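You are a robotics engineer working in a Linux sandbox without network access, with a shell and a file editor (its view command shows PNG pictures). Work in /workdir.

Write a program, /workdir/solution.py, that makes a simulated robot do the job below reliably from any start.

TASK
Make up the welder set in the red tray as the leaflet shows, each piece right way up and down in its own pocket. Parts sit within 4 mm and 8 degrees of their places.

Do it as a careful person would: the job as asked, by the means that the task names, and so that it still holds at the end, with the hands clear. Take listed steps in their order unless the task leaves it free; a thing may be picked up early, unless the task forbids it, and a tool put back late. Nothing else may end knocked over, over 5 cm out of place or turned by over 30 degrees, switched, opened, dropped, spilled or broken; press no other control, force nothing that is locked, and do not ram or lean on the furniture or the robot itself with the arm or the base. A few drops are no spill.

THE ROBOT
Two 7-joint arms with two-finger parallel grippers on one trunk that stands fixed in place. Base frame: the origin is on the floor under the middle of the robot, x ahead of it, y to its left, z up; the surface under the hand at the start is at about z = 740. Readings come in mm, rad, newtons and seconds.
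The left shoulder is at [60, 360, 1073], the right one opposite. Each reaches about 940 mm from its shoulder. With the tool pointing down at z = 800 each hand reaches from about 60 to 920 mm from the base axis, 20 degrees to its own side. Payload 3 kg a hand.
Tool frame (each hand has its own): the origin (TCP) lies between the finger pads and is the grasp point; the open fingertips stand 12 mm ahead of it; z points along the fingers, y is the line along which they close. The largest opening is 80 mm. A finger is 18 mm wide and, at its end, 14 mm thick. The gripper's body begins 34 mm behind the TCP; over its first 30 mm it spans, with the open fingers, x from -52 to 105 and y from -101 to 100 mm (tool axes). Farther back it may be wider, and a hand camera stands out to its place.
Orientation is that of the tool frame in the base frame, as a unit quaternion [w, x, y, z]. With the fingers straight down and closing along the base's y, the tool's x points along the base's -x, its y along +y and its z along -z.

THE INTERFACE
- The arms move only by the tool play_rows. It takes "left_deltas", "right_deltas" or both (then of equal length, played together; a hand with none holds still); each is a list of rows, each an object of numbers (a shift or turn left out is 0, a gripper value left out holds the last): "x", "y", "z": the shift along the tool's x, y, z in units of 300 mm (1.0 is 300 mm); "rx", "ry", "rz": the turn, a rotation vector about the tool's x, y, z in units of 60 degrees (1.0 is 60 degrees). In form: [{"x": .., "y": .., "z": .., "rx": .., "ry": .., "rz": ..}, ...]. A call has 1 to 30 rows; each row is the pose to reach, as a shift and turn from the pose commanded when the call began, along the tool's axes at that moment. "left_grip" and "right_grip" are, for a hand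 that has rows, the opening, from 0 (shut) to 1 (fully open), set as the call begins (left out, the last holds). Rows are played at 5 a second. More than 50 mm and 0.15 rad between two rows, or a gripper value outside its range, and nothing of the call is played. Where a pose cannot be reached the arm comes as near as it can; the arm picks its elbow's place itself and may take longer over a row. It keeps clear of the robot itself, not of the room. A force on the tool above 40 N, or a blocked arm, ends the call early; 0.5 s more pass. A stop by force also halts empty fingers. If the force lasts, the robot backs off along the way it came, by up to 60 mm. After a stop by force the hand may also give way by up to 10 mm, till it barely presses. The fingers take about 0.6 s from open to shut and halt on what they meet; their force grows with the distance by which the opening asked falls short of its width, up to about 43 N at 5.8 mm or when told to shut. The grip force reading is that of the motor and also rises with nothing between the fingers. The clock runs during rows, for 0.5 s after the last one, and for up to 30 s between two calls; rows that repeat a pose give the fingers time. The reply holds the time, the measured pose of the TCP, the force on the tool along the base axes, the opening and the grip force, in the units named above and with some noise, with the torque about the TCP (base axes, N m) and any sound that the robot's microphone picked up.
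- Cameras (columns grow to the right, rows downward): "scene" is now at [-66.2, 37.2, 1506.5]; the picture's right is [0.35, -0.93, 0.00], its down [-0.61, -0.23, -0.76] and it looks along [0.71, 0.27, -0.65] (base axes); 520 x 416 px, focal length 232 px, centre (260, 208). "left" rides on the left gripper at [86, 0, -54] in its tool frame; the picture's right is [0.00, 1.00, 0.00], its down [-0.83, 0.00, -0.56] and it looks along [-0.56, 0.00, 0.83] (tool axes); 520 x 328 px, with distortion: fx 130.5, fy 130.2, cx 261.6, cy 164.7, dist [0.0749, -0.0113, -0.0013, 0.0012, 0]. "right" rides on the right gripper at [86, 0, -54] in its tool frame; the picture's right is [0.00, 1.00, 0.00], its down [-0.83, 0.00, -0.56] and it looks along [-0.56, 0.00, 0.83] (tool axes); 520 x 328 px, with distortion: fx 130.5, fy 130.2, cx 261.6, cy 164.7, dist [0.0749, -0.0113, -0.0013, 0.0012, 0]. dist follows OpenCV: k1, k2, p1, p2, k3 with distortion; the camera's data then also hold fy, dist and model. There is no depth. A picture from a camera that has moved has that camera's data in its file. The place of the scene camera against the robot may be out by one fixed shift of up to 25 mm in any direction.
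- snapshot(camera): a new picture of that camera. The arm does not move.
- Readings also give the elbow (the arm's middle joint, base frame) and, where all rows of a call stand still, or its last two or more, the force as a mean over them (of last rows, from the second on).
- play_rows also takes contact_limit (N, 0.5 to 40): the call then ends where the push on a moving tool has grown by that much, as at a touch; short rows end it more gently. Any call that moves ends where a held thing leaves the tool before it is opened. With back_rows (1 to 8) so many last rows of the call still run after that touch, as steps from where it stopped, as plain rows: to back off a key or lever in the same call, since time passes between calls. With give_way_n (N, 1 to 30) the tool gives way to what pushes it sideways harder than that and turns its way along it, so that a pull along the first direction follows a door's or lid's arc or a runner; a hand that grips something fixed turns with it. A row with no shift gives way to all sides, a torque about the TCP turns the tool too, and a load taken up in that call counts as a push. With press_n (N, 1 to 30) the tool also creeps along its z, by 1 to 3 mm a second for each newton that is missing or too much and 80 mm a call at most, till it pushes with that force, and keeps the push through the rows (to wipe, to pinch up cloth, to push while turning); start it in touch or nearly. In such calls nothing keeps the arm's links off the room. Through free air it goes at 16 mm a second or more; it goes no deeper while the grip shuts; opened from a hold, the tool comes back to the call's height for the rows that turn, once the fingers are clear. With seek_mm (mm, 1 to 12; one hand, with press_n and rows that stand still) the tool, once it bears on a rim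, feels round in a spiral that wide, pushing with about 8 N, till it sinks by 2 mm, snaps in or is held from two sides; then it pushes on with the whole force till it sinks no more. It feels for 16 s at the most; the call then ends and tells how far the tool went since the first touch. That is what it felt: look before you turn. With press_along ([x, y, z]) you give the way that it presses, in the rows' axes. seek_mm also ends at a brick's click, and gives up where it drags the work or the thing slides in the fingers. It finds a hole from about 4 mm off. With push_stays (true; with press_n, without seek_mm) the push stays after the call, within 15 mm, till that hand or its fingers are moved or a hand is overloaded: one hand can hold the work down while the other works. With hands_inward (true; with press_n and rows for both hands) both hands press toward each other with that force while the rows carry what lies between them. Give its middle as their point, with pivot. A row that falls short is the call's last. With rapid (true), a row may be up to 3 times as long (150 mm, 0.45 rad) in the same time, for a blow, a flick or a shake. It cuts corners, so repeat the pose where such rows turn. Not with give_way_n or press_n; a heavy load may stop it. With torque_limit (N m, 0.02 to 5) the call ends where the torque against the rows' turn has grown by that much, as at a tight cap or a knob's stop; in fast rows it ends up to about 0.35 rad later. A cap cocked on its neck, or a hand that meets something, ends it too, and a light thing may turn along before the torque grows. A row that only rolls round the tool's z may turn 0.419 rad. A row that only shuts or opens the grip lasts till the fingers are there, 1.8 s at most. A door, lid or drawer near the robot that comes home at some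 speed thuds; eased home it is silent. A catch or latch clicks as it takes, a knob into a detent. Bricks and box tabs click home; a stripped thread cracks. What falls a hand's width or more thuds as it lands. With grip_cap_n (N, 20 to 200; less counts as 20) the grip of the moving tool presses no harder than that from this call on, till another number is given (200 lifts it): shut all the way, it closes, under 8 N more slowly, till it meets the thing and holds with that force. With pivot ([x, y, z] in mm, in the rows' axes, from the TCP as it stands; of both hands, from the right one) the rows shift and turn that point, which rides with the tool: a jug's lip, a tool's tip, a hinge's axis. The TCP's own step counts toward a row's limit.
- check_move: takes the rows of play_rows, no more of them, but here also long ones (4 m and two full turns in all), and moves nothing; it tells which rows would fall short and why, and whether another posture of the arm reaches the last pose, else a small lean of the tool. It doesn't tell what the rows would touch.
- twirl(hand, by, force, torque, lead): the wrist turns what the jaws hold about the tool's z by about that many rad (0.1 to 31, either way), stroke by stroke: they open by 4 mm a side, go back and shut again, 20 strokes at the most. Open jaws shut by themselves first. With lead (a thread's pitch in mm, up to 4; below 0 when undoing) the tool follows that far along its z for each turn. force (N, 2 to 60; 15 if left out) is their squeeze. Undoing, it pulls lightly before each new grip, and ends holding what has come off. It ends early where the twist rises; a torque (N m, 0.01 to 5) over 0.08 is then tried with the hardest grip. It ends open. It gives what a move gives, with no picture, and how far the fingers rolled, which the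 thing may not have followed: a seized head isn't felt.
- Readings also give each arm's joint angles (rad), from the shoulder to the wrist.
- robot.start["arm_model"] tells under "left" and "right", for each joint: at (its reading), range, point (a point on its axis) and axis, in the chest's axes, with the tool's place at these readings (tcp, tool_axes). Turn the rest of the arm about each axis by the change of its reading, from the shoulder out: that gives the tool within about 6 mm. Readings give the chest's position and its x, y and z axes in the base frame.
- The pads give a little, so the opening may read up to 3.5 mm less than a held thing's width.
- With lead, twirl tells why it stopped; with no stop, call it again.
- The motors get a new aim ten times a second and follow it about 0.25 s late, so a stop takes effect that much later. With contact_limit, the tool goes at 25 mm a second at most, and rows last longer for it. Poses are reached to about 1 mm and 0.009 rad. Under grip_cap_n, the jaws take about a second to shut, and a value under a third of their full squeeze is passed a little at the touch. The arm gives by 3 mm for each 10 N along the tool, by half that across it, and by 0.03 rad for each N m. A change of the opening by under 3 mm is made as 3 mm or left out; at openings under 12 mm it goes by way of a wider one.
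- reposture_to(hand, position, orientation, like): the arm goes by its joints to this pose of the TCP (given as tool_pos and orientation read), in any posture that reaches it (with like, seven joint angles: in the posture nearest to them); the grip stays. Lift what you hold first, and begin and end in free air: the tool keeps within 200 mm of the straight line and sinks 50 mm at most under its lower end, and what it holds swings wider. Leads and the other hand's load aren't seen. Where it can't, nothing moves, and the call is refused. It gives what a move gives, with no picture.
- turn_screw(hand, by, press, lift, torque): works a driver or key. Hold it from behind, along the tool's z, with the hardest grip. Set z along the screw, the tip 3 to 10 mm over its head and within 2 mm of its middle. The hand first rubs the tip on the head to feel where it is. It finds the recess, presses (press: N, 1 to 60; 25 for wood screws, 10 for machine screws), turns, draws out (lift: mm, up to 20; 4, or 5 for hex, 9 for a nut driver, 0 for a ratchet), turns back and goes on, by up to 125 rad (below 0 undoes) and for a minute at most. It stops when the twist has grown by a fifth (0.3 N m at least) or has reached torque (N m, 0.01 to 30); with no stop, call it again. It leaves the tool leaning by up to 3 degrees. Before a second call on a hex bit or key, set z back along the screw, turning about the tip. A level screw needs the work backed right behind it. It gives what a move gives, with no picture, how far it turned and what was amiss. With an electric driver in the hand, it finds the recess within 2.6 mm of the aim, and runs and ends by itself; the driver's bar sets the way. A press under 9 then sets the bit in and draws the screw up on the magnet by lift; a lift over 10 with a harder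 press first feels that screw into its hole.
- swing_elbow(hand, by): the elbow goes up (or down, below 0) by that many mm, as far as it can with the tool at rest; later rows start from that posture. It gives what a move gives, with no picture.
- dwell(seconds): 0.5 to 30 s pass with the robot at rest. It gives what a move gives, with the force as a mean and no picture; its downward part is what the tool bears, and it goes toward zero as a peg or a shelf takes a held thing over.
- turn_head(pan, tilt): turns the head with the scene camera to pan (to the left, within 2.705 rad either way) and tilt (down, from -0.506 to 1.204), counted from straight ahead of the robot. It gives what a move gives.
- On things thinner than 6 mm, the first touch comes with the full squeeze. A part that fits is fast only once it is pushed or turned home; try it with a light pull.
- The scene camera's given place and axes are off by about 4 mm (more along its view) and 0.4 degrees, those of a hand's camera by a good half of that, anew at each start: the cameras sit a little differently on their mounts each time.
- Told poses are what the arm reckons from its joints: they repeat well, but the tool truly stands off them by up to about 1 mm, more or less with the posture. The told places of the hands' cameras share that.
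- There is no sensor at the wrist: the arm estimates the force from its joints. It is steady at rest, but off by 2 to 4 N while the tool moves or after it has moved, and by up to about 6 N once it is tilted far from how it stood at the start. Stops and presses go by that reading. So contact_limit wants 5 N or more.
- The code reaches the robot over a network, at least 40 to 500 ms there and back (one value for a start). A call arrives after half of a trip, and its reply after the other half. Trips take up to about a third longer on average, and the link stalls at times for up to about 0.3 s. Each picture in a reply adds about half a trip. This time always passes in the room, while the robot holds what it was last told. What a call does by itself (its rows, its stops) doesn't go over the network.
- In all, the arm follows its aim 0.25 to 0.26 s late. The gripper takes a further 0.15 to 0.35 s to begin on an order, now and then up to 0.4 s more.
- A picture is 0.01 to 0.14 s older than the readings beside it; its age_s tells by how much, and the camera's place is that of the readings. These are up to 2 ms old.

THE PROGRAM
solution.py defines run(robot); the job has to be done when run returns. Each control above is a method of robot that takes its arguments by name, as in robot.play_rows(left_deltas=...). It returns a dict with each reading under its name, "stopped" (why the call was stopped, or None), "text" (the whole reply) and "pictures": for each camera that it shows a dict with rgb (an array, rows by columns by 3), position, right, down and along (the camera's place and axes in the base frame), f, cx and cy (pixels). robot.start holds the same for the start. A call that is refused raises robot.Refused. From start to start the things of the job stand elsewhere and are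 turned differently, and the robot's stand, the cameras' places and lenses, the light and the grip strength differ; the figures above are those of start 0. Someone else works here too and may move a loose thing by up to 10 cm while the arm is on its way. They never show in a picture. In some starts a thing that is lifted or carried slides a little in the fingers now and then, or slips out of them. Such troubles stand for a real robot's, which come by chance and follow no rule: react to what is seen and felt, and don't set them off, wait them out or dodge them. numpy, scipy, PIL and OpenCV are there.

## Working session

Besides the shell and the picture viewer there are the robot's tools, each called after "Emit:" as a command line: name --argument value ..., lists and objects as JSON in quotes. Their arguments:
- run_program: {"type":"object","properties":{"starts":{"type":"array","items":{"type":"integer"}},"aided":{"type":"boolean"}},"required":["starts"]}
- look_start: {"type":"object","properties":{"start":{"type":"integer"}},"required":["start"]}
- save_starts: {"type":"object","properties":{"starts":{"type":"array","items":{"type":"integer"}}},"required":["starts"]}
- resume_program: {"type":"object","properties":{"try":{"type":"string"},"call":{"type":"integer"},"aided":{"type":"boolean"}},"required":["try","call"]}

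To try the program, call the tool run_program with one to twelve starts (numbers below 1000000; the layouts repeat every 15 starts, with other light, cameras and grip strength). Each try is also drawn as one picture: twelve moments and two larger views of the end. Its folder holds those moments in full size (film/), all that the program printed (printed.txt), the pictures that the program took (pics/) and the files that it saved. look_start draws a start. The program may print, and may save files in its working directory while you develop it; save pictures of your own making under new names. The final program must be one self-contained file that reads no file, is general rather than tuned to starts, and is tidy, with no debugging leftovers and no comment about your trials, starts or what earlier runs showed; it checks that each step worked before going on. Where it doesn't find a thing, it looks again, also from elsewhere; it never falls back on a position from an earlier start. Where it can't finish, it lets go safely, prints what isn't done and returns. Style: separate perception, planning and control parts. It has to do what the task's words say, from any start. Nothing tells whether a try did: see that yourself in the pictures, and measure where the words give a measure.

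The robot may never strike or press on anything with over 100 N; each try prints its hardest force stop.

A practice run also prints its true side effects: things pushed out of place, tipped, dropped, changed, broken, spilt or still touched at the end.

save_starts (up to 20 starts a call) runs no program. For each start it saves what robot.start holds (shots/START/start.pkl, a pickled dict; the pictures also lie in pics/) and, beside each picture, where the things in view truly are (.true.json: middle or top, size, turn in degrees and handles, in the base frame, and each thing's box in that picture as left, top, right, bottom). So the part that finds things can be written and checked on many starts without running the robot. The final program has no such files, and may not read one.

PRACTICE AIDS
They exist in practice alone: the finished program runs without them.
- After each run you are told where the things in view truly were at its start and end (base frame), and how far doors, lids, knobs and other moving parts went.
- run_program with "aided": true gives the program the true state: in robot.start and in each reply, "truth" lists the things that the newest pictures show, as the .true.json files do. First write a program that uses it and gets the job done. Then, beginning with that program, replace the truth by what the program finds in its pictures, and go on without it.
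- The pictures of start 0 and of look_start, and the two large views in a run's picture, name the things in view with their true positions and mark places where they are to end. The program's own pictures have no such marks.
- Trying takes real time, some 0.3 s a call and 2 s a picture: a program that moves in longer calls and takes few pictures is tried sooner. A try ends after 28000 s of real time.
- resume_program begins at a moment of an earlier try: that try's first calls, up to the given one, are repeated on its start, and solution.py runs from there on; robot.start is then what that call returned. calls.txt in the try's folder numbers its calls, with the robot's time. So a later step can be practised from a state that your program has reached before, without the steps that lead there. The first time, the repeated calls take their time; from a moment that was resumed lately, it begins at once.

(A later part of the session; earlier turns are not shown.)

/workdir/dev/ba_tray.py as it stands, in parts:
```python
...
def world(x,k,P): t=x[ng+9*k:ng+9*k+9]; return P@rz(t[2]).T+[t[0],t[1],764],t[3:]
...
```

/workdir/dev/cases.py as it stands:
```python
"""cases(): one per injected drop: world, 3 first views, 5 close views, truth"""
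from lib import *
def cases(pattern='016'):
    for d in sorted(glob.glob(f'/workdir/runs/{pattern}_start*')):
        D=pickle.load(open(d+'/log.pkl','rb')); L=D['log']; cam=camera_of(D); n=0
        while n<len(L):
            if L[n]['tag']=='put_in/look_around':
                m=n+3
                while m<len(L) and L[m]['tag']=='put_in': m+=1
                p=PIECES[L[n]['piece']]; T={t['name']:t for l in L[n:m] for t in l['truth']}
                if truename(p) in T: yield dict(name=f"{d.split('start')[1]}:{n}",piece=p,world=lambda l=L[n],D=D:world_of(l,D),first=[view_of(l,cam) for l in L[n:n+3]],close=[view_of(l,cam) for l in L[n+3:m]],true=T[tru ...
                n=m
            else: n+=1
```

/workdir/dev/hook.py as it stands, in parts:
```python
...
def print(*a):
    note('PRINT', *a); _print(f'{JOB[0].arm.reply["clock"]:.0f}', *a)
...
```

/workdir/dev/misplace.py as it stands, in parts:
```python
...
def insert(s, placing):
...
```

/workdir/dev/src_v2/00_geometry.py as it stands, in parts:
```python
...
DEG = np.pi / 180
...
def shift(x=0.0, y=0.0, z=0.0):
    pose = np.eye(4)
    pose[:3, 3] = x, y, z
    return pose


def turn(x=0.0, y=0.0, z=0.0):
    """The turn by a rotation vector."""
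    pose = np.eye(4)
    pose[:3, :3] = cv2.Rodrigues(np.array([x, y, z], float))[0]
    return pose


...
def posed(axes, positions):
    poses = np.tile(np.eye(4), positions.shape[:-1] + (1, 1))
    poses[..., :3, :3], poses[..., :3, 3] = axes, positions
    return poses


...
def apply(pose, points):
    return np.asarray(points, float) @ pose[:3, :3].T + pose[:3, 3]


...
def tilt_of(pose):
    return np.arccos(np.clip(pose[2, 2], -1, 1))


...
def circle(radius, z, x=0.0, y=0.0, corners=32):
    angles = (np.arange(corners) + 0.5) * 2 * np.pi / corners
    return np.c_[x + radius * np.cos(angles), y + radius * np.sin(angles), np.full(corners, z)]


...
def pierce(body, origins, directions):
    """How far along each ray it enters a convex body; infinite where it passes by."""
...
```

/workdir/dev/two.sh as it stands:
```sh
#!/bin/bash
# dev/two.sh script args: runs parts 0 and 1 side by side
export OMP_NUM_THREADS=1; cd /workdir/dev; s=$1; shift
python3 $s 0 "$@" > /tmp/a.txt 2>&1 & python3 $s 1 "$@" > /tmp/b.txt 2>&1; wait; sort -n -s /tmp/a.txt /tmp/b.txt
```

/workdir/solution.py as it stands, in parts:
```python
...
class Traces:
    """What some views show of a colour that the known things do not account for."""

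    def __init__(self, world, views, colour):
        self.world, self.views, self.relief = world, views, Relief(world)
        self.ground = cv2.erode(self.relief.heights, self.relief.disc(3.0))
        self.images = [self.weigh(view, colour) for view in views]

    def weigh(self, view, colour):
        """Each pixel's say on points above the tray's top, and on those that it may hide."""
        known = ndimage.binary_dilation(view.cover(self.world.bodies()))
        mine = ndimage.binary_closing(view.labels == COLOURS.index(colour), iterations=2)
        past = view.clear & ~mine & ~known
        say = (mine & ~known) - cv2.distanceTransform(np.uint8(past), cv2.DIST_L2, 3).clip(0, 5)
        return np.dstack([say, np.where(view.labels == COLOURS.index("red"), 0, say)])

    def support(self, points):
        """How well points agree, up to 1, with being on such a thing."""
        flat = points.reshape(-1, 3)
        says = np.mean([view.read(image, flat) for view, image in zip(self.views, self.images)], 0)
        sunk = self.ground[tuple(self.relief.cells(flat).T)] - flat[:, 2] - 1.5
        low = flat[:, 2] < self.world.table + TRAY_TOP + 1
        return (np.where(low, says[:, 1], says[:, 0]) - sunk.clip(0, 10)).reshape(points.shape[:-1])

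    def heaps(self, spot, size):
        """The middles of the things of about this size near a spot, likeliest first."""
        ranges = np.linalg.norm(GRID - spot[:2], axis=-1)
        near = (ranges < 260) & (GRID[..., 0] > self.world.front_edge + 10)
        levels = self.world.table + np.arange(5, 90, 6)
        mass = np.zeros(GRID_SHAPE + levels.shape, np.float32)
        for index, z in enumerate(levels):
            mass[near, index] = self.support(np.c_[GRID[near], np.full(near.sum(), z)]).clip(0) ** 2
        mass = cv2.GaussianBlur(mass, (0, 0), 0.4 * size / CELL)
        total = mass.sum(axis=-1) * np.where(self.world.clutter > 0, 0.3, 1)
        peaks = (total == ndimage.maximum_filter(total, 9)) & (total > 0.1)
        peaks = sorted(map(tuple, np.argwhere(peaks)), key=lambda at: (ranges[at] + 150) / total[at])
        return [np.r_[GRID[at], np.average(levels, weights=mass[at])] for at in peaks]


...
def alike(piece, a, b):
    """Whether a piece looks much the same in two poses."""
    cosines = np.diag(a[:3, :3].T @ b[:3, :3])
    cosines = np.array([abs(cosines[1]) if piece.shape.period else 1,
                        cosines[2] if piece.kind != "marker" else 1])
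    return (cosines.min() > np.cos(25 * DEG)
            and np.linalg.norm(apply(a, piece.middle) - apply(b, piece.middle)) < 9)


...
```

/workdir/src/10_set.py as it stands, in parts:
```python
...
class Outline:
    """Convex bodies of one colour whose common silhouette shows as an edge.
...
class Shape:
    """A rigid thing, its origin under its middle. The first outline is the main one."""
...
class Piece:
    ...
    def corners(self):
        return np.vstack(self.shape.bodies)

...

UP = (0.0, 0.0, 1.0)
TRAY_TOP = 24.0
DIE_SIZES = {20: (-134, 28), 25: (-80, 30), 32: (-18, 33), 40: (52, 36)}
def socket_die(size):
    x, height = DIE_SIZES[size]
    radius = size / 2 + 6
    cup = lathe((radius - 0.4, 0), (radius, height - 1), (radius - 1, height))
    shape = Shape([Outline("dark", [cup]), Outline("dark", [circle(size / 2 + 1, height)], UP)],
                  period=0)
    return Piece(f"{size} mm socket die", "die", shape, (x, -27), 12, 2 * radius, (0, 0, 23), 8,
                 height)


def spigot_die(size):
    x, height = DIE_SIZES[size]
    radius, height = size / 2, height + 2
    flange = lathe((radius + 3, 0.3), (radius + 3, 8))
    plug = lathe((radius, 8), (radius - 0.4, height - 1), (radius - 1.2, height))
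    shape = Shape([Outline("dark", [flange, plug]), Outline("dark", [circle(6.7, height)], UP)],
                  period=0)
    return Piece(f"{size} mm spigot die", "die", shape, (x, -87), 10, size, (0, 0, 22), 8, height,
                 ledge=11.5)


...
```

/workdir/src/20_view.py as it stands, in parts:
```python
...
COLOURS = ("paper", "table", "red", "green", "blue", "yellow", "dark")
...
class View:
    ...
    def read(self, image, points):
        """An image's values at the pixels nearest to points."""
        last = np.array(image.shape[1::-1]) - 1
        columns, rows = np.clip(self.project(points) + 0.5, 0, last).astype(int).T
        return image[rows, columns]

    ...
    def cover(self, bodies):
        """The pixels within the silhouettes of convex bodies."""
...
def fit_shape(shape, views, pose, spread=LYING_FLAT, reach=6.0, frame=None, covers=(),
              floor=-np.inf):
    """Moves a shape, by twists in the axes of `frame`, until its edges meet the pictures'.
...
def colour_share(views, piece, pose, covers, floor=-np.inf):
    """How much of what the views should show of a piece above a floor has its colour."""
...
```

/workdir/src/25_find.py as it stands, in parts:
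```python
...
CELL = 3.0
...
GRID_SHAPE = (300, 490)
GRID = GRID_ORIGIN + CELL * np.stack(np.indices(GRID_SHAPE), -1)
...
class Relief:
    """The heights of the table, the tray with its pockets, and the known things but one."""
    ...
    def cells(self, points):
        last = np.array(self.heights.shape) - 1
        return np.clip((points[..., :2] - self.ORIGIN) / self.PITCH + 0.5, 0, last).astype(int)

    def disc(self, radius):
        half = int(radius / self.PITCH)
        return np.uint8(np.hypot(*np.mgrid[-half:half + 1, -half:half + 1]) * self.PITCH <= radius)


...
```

View /workdir/v/m1.png

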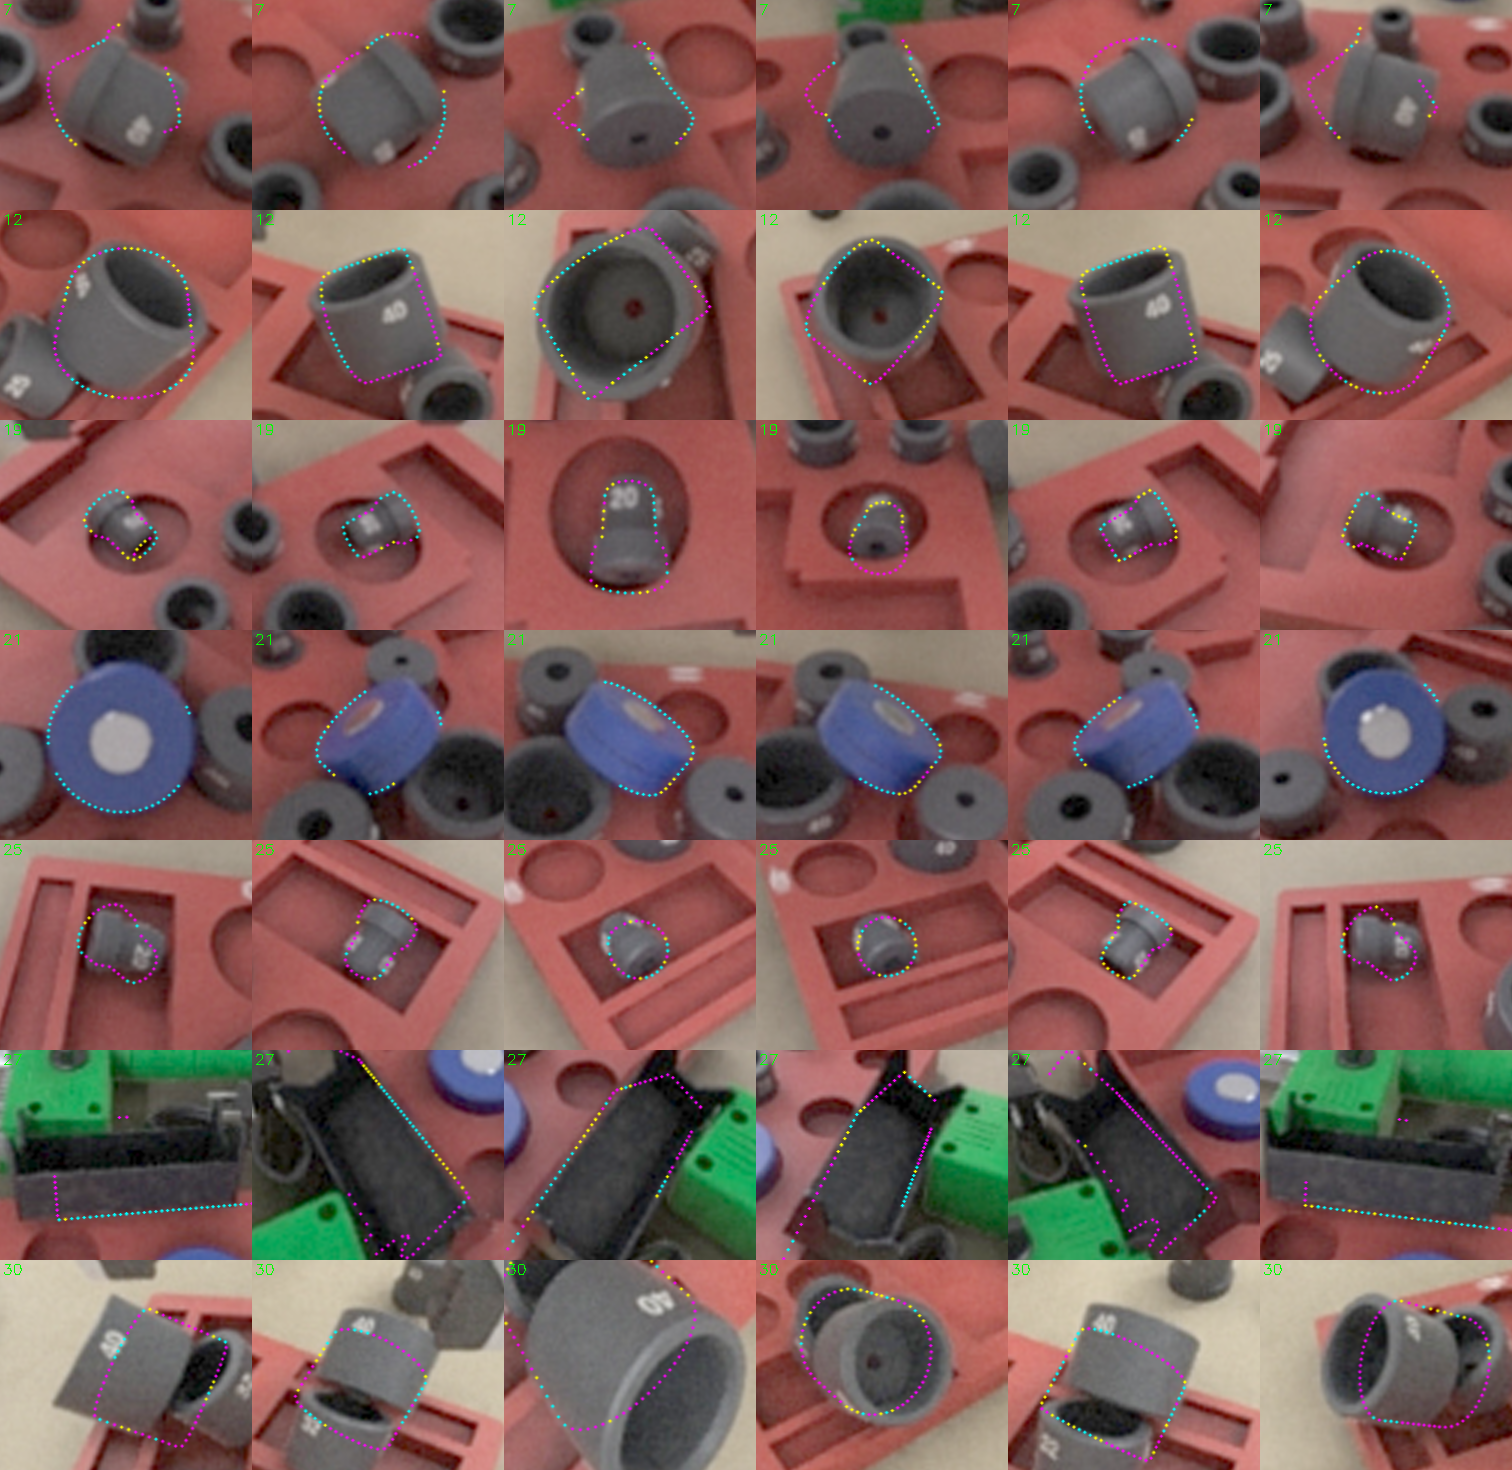

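```bash
cd /workdir; cat > src/26_stray.py <<'E'
# ======================================================================================
# Perception, 3: finding a piece that has gone astray, however it lies
# ======================================================================================

class Traces:
    """What some views show of a colour that the known things do not account for."""

    def __init__(self, world, views, colour):
        self.world, self.views, self.relief = world, views, Relief(world)
        self.ground = cv2.erode(self.relief.heights, self.relief.disc(3.0))
        self.images = [self.weigh(view, colour) for view in views]

    def weigh(self, view, colour):
        """Each pixel's say on points above the tray's top, and on those that it may hide."""
        known = ndimage.binary_dilation(view.cover(self.world.bodies()))
        mine = ndimage.binary_closing(view.labels == COLOURS.index(colour), iterations=2)
        past = view.clear & ~mine & ~known
        say = (mine & ~known) - cv2.distanceTransform(np.uint8(past), cv2.DIST_L2, 3).clip(0, 5)
        return np.dstack([say, np.where(view.labels == COLOURS.index("red"), 0, say)])

    def support(self, points):
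        """How well points agree, up to 1, with being on such a thing."""
        flat = points.reshape(-1, 3)
        says = np.mean([view.read(image, flat) for view, image in zip(self.views, self.images)], 0)
        sunk = self.ground[tuple(self.relief.cells(flat).T)] - flat[:, 2] - 1.5
        low = flat[:, 2] < self.world.table + TRAY_TOP + 1
        return (np.where(low, says[:, 1], says[:, 0]) - sunk.clip(0, 10)).reshape(points.shape[:-1])

    def heaps(self, spot, size):
        """The middles of the things of about this size near a spot, likeliest first."""
        ranges = np.linalg.norm(GRID - spot[:2], axis=-1)
        near = (ranges < 260) & (GRID[..., 0] > self.world.front_edge + 10)
        levels = self.world.table + np.arange(5, 90, 6)
        mass = np.zeros(GRID_SHAPE + levels.shape, np.float32)
        for index, z in enumerate(levels):
            mass[near, index] = self.support(np.c_[GRID[near], np.full(near.sum(), z)]).clip(0) ** 2
        mass = cv2.GaussianBlur(mass, (0, 0), 0.4 * size / CELL)
        total = mass.sum(axis=-1) * np.where(self.world.clutter > 0, 0.3, 1)
        peaks = map(tuple, np.argwhere((total == ndimage.maximum_filter(total, 9)) & (total > 0.1)))
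        return [np.r_[GRID[at], np.average(levels, weights=mass[at])]
                for at in sorted(peaks, key=lambda at: (ranges[at] + 150) / total[at])]


@lru_cache(maxsize=None)
def probe_points(piece):
    """Points spread over the main bodies of a piece, and the same a little way outside."""
    bodies, dice = piece.shape.outlines[0].bodies, np.random.default_rng(0)
    sizes = np.array([ConvexHull(body).area for body in bodies])
    points, outward = [], []
    for body, count in zip(bodies, (56 * sizes / sizes.sum()).astype(int) + 1):
        a, b = dice.choice(body, count), dice.choice(body, count)
        points.append(a + (b - a) * dice.uniform(-0.5, 0.5, (count, 1)).clip(0))
        rays = dice.normal(size=(count, 3)) * np.ptp(body, axis=0)
        rays /= np.linalg.norm(rays, axis=1, keepdims=True)
        starts = body.mean(axis=0) + 200 * rays
        outward.append(starts - rays * (pierce(body, starts, -rays)[:, None] - SHELL))
    return np.vstack(points), np.vstack(outward)
SHELL, OUTW, NPOSE = 4.0, 1.0, 14

def rough_poses(traces, piece, heap):
    """Poses about a heap in which a piece fills the traces well, best first."""
    dice = np.random.default_rng(0)
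    centre = probe_points(piece)[0].mean(axis=0)
    probes = np.array(probe_points(piece)) - centre
    squares = np.mean(probes[0] ** 2, axis=0)
    levers = 1.5 * np.sqrt(squares.sum() - squares)

    def merit(turns, places):
        points = np.einsum("nij,spj->snpi", turns.as_matrix(), probes) + places[:, None]
        inside, outside = traces.support(points)
        return np.mean(inside - OUTW * outside.clip(0) ** 2, axis=1)

    turns = Rotation.from_quat(dice.normal(size=(4000, 4)) * (
        (0.15, 0.15, 1, 1) if piece.kind == "welder" else 1))
    places = heap + dice.normal(size=(4000, 3)) * (3 + np.array([0.2, 0.2, 0.03]) * piece.radius)
    best = np.argsort(-merit(turns, places))[:160]
    turns, places, rows = turns[best], places[best], np.arange(len(best))
    for stride in np.geomspace(6, 1, 16):
        steps = dice.normal(size=(8, len(rows), 6)) * stride * (np.arange(8) > 0)[:, None, None]
        steps = steps.reshape(-1, 6)
        turns = turns[np.tile(rows, 8)] * Rotation.from_rotvec(steps[:, 3:] / levers)
        places = np.tile(places, (8, 1)) + 0.6 * steps[:, :3]
        merits = merit(turns, places)
        best = merits.reshape(8, -1).argmax(axis=0) * len(rows) + rows
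        turns, places, merits = turns[best], places[best], merits[best]
    return (posed(turns.as_matrix(), places) @ shift(*-centre))[np.argsort(-merits)]


def alike(piece, a, b):
    """Whether a piece looks much the same in two poses."""
    cosines = np.diag(a[:3, :3].T @ b[:3, :3])
    cosines = np.array([abs(cosines[1]) if piece.shape.period else 1,
                        cosines[2] if piece.kind != "marker" else 1])
    return (cosines.min() > np.cos(22 * DEG)
            and np.linalg.norm(apply(a, piece.middle) - apply(b, piece.middle)) < 7)


def locate(traces, piece, heap):
    """The best fit of a piece to what lies at a heap, with either end up."""
    def best_fits(poses):
        fits = [fit_shape(piece.shape, traces.views, pose, np.array([8, 8, 8, 0.3, 0.3, 0.3]), 4.0,
                          shift(*apply(pose, piece.middle)), traces.world.bodies())
                for pose in poses]
        return sorted(fits, key=lambda fit: (0.25 - fit.score) * fit.count)

    poses = []
    for pose in rough_poses(traces, piece, heap):
        if len(poses) < NPOSE and not any(alike(piece, pose, other) for other in poses):
            poses.append(pose)
    flip = shift(*piece.middle) @ turn(y=np.pi) @ shift(*-piece.middle)
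    fits = best_fits([fit.pose @ way for fit in best_fits(poses)[:4] for way in (np.eye(4), flip)])
    return best_fits([fit.pose for fit in fits[:3]])+fits[3:]


E
python3 - <<'E'
import sys; sys.path.insert(0,'dev'); from ed import *
sub('src/10_set.py','''UP = (0.0, 0.0, 1.0)
''','''UP, DOWN = (0.0, 0.0, 1.0), (0.0, 0.0, -1.0)
BOLT_HOLE = Outline("hole", [circle(4, 0)], DOWN)
''')
sub('src/10_set.py','''    shape = Shape([Outline("dark", [cup]), Outline("dark", [circle(size / 2 + 1, height)], UP)],
                  period=0)
''','''    bore = Outline("hole", [circle(size / 2 + 1, height)], UP)
    shape = Shape([Outline("dark", [cup]), bore, BOLT_HOLE], period=0)
''')
sub('src/10_set.py','''    shape = Shape([Outline("dark", [flange, plug]), Outline("dark", [circle(6.7, height)], UP)],
                  period=0)
''','''    bore = Outline("hole", [circle(6.7, height)], UP)
    shape = Shape([Outline("dark", [flange, plug]), bore, BOLT_HOLE], period=0)
''')
E
cat > dev/t_stray.py <<'E'
from cases import *
import lib
k=-1; part=int(sys.argv[1]); mode=sys.argv[2]; only=set(map(int,sys.argv[3:])); exec(os.environ.get('X',''),lib.__dict__)
for c in cases():
    if not c['close']: continue
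    k+=1
    if k%2!=part or (only and k not in only): continue
    w,p,t=c['world'](),c['piece'],c['true']; views={'3':c['first'],'8':c['first']+c['close'],'c':c['close'][::2],'6':c['first']+c['close'][::2],'5':c['close']}[mode]; t0=time.time()
    tr=Traces(w,views,p.shape.outlines[0].colour); H=tr.heaps(w.lost[p],min(p.radius,35)); t1=time.time()
    d=[np.linalg.norm(h[:2]-t['centre'][:2]) for h in H]
    if not H: print(k,p.name,'NO HEAP'); continue
    i=int(np.argmin(d)); F=locate(tr,p,H[i])
    cen=(p.corners.min(0)+p.corners.max(0))/2
    def show(f): return f'{f.score:.2f}/{f.count} e{np.linalg.norm(apply(f.pose,cen)-t["centre"]):.0f} t{tilt_of(f.pose)/DEG:.0f}'
    others=[f for f in F if not alike(p,f.pose,F[0].pose)]
    ok=np.linalg.norm(apply(F[0].pose,cen)-t['centre'])<4 and (p.kind=='marker' or abs(tilt_of(F[0].pose)/DEG-t['tilt'])<7)
    print(f'{k:2d} {"ok " if ok else "BAD"} {p.name[:12]:12s} t{t["tilt"]:<3} {show(F[0])} c{colour_share(views,p,F[0].pose,w.bodies()):.2f} | {show(others[0]) if others else ""} | {time.time()-t1:.0f}s',flush=True)
E
dev/two.sh t_stray.py 6
```

```text
 0 ok  20 mm socket t90  0.43/290 e2 t86 c0.80 | 0.40/295 e2 t95 | 4s
 1 ok  40 mm spigot t97  0.47/300 e2 t96 c0.96 | 0.31/316 e2 t79 | 4s
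 2 ok  wax marker   t0   0.78/358 e1 t146 c0.93 |  | 3s
 3 ok  welder stand t34  0.61/525 e2 t34 c0.91 | 0.27/496 e5 t139 | 4s
 4 ok  pipe welder  t5   0.76/1297 e2 t5 c0.91 | 0.05/232 e103 t144 | 7s
 5 ok  40 mm socket t90  0.57/419 e1 t89 c0.93 | 0.49/445 e2 t89 | 4s
 6 ok  20 mm spigot t100 0.57/234 e2 t98 c0.76 | 0.40/234 e3 t79 | 5s
 7 ok  40 mm spigot t99  0.55/249 e2 t98 c0.84 | 0.44/240 e4 t74 | 4s
 8 ok  tape measure t32  0.76/434 e1 t32 c0.76 | 0.85/308 e1 t147 | 4s
 9 ok  wax marker   t45  0.71/346 e0 t90 c0.90 | 0.53/192 e57 t39 | 3s
10 ok  pipe welder  t8   0.74/1278 e1 t8 c0.93 | 0.27/1179 e19 t4 | 7s
11 ok  25 mm socket t31  0.49/429 e1 t32 c0.86 | 0.38/340 e3 t146 | 4s
12 ok  40 mm socket t27  0.57/656 e1 t28 c0.94 | 0.39/478 e2 t153 | 4s
13 ok  20 mm spigot t64  0.53/247 e2 t61 c0.85 | 0.43/280 e3 t32 | 4s
14 ok  tape measure t180 0.65/318 e1 t179 c0.94 | 0.48/430 e1 t2 | 4s
15 ok  wax marker   t1   0.73/400 e1 t12 c0.88 | 0.52/396 e7 t38 | 3s
16 ok  pipe welder  t16  0.74/1324 e2 t16 c0.92 | 0.23/1274 e13 t19 | 8s
17 ok  32 mm socket t53  0.54/418 e2 t54 c0.93 | 0.48/346 e2 t126 | 4s
18 ok  40 mm socket t90  0.58/379 e2 t89 c0.96 | 0.49/462 e2 t89 | 4s
19 BAD 20 mm spigot t100 0.36/231 e4 t108 c0.80 | 0.34/239 e5 t41 | 4s
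20 ok  32 mm spigot t180 0.55/319 e2 t176 c0.82 | 0.41/328 e3 t26 | 4s
21 ok  tape measure t40  0.78/254 e1 t39 c0.75 | 0.83/181 e1 t140 | 4s
22 ok  wax marker   t0   0.76/419 e1 t84 c0.95 | 0.48/419 e11 t97 | 3s
23 ok  pipe welder  t23  0.70/1260 e1 t23 c0.90 | 0.12/554 e70 t161 | 7s
24 ok  20 mm socket t90  0.50/293 e2 t91 c0.82 | 0.46/315 e2 t83 | 4s
25 BAD 20 mm spigot t100 0.34/233 e11 t74 c0.61 | 0.30/247 e12 t82 | 4s
26 ok  wax marker   t0   0.81/368 e0 t85 c0.92 |  | 3s
27 BAD welder stand t26  0.36/344 e14 t132 c0.92 | 0.16/267 e33 t126 | 4s
28 ok  20 mm socket t58  0.63/309 e2 t57 c0.86 | 0.59/276 e2 t126 | 4s
29 ok  32 mm socket t32  0.51/528 e2 t33 c0.91 | 0.33/396 e5 t152 | 4s
30 BAD 40 mm socket t52  0.30/485 e7 t64 c0.92 | 0.29/439 e9 t113 | 4s
31 ok  wax marker   t180 0.80/352 e1 t85 c0.93 | 0.58/352 e9 t84 | 3s
```

```bash
cd /workdir; echo "dark2, 6 views"; X='CONTRAST["dark"]=(1.6,-0.9,0)' dev/two.sh t_stray.py 6 0 1 3 5 6 7 11 12 13 17 18 19 20 24 25 27 28 29 30; echo "dark2, 3 views";  X='CONTRAST["dark"]=(1.6,-0.9,0)' dev/two.sh t_stray.py 3 | cut -c1-75
```

```text
dark2, 6 views
 0 ok  20 mm socket t90  0.47/291 e2 t86 c0.81 | 0.44/296 e2 t95 | 4s
 1 ok  40 mm spigot t97  0.42/301 e2 t96 c0.96 | 0.27/306 e1 t81 | 5s
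 3 ok  welder stand t34  0.61/523 e2 t34 c0.91 | 0.28/493 e5 t139 | 5s
 5 ok  40 mm socket t90  0.54/419 e2 t89 c0.93 | 0.47/445 e2 t89 | 4s
 6 ok  20 mm spigot t100 0.62/233 e1 t102 c0.76 | 0.40/224 e4 t75 | 4s
 7 ok  40 mm spigot t99  0.69/246 e2 t97 c0.81 | 0.50/239 e4 t73 | 5s
11 ok  25 mm socket t31  0.59/430 e1 t31 c0.87 | 0.46/341 e1 t149 | 4s
12 ok  40 mm socket t27  0.66/657 e1 t28 c0.94 | 0.51/474 e1 t152 | 4s
13 ok  20 mm spigot t64  0.61/250 e2 t61 c0.85 | 0.42/277 e4 t40 | 4s
17 ok  32 mm socket t53  0.59/418 e2 t54 c0.93 | 0.55/346 e2 t126 | 4s
18 ok  40 mm socket t90  0.51/388 e2 t92 c0.95 | 0.43/462 e2 t89 | 5s
19 BAD 20 mm spigot t100 0.47/233 e4 t108 c0.80 | 0.37/233 e5 t65 | 4s
20 ok  32 mm spigot t180 0.60/320 e2 t177 c0.82 | 0.31/342 e2 t9 | 5s
24 ok  20 mm socket t90  0.59/293 e1 t91 c0.81 | 0.54/315 e2 t85 | 4s
25 BAD 20 mm spigot t100 0.37/249 e2 t92 c0.86 | 0.36/245 e4 t62 | 4s
27 BAD welder stand t26  0.35/483 e7 t114 c0.88 | 0.22/251 e33 t171 | 5s
28 ok  20 mm socket t58  0.71/308 e1 t58 c0.87 | 0.65/278 e2 t124 | 4s
29 ok  32 mm socket t32  0.63/529 e2 t32 c0.91 | 0.44/398 e3 t150 | 4s
30 BAD 40 mm socket t52  0.30/452 e9 t112 c0.90 | 0.28/495 e8 t67 | 4s
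dark2, 3 views
 0 BAD 20 mm socket t90  0.50/148 e6 t120 c0.75 | 0.49/135 e3 t88 | 2s
 1 ok  40 mm spigot t97  0.45/154 e2 t94 c0.97 | 0.37/165 e6 t117 | 2s
 2 ok  wax marker   t0   0.80/181 e1 t88 c0.95 | 0.54/183 e12 t100 | 2s
 3 ok  welder stand t34  0.61/277 e2 t34 c0.91 | 0.41/243 e16 t155 | 2s
 4 ok  pipe welder  t5   0.73/724 e2 t5 c0.91 | 0.27/314 e79 t42 | 4s
 5 ok  40 mm socket t90  0.62/189 e1 t89 c0.93 | 0.49/215 e2 t90 | 2s
 6 ok  20 mm spigot t100 0.67/110 e2 t100 c0.80 | 0.43/120 e2 t96 | 2s
 7 ok  40 mm spigot t99  0.68/139 e2 t97 c0.86 | 0.54/134 e4 t73 | 2s
 8 ok  tape measure t32  0.84/231 e1 t31 c0.78 | 0.90/165 e1 t147 | 2s
 9 ok  wax marker   t45  0.75/183 e1 t100 c0.93 | 0.50/156 e14 t89 | 2s
10 BAD pipe welder  t8   0.32/658 e19 t9 c0.75 | 0.23/163 e62 t167 | 4s
11 ok  25 mm socket t31  0.61/233 e1 t30 c0.90 | 0.47/177 e2 t150 | 2s
12 ok  40 mm socket t27  0.65/349 e1 t28 c0.94 | 0.47/253 e1 t152 | 2s
13 ok  20 mm spigot t64  0.62/128 e2 t60 c0.85 | 0.47/122 e4 t129 | 2s
14 ok  tape measure t180 0.68/152 e1 t175 c0.95 | 0.50/207 e1 t5 | 2s
15 ok  wax marker   t1   0.80/207 e2 t57 c0.92 |  | 2s
16 ok  pipe welder  t16  0.73/715 e3 t16 c0.92 | 0.32/683 e10 t11 | 4s
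17 ok  32 mm socket t53  0.63/196 e2 t54 c0.93 | 0.61/172 e2 t126 | 2s
18 ok  40 mm socket t90  0.52/209 e2 t92 c0.95 | 0.45/254 e3 t86 | 2s
19 BAD 20 mm spigot t100 0.53/118 e4 t109 c0.79 | 0.42/117 e4 t70 | 2s
20 ok  32 mm spigot t180 0.64/159 e2 t178 c0.85 | 0.39/170 e2 t7 | 2s
21 ok  tape measure t40  0.77/144 e1 t39 c0.74 | 0.86/101 e1 t140 | 2s
22 ok  wax marker   t0   0.81/205 e1 t45 c0.97 | 0.51/211 e11 t133 | 2s
23 ok  pipe welder  t23  0.72/658 e1 t23 c0.92 | 0.24/561 e35 t12 | 4s
24 ok  20 mm socket t90  0.65/138 e1 t91 c0.81 | 0.55/162 e1 t85 | 2s
25 BAD 20 mm spigot t100 0.42/128 e4 t66 c0.83 | 0.37/122 e3 t110 | 2s
26 ok  wax marker   t0   0.85/184 e0 t19 c0.93 | 0.60/184 e10 t5 | 2s
27 BAD welder stand t26  0.32/109 e37 t17 c0.96 | 0.29/138 e41 t63 | 2s
28 ok  20 mm socket t58  0.71/159 e2 t58 c0.89 | 0.68/143 e2 t125 | 2s
29 ok  32 mm socket t32  0.62/285 e2 t33 c0.92 | 0.43/208 e3 t150 | 2s
30 BAD 40 mm socket t52  0.34/241 e4 t57 c0.93 | 0.35/205 e4 t124 | 2s
31 ok  wax marker   t180 0.84/174 e1 t99 c0.93 |  | 2s
```

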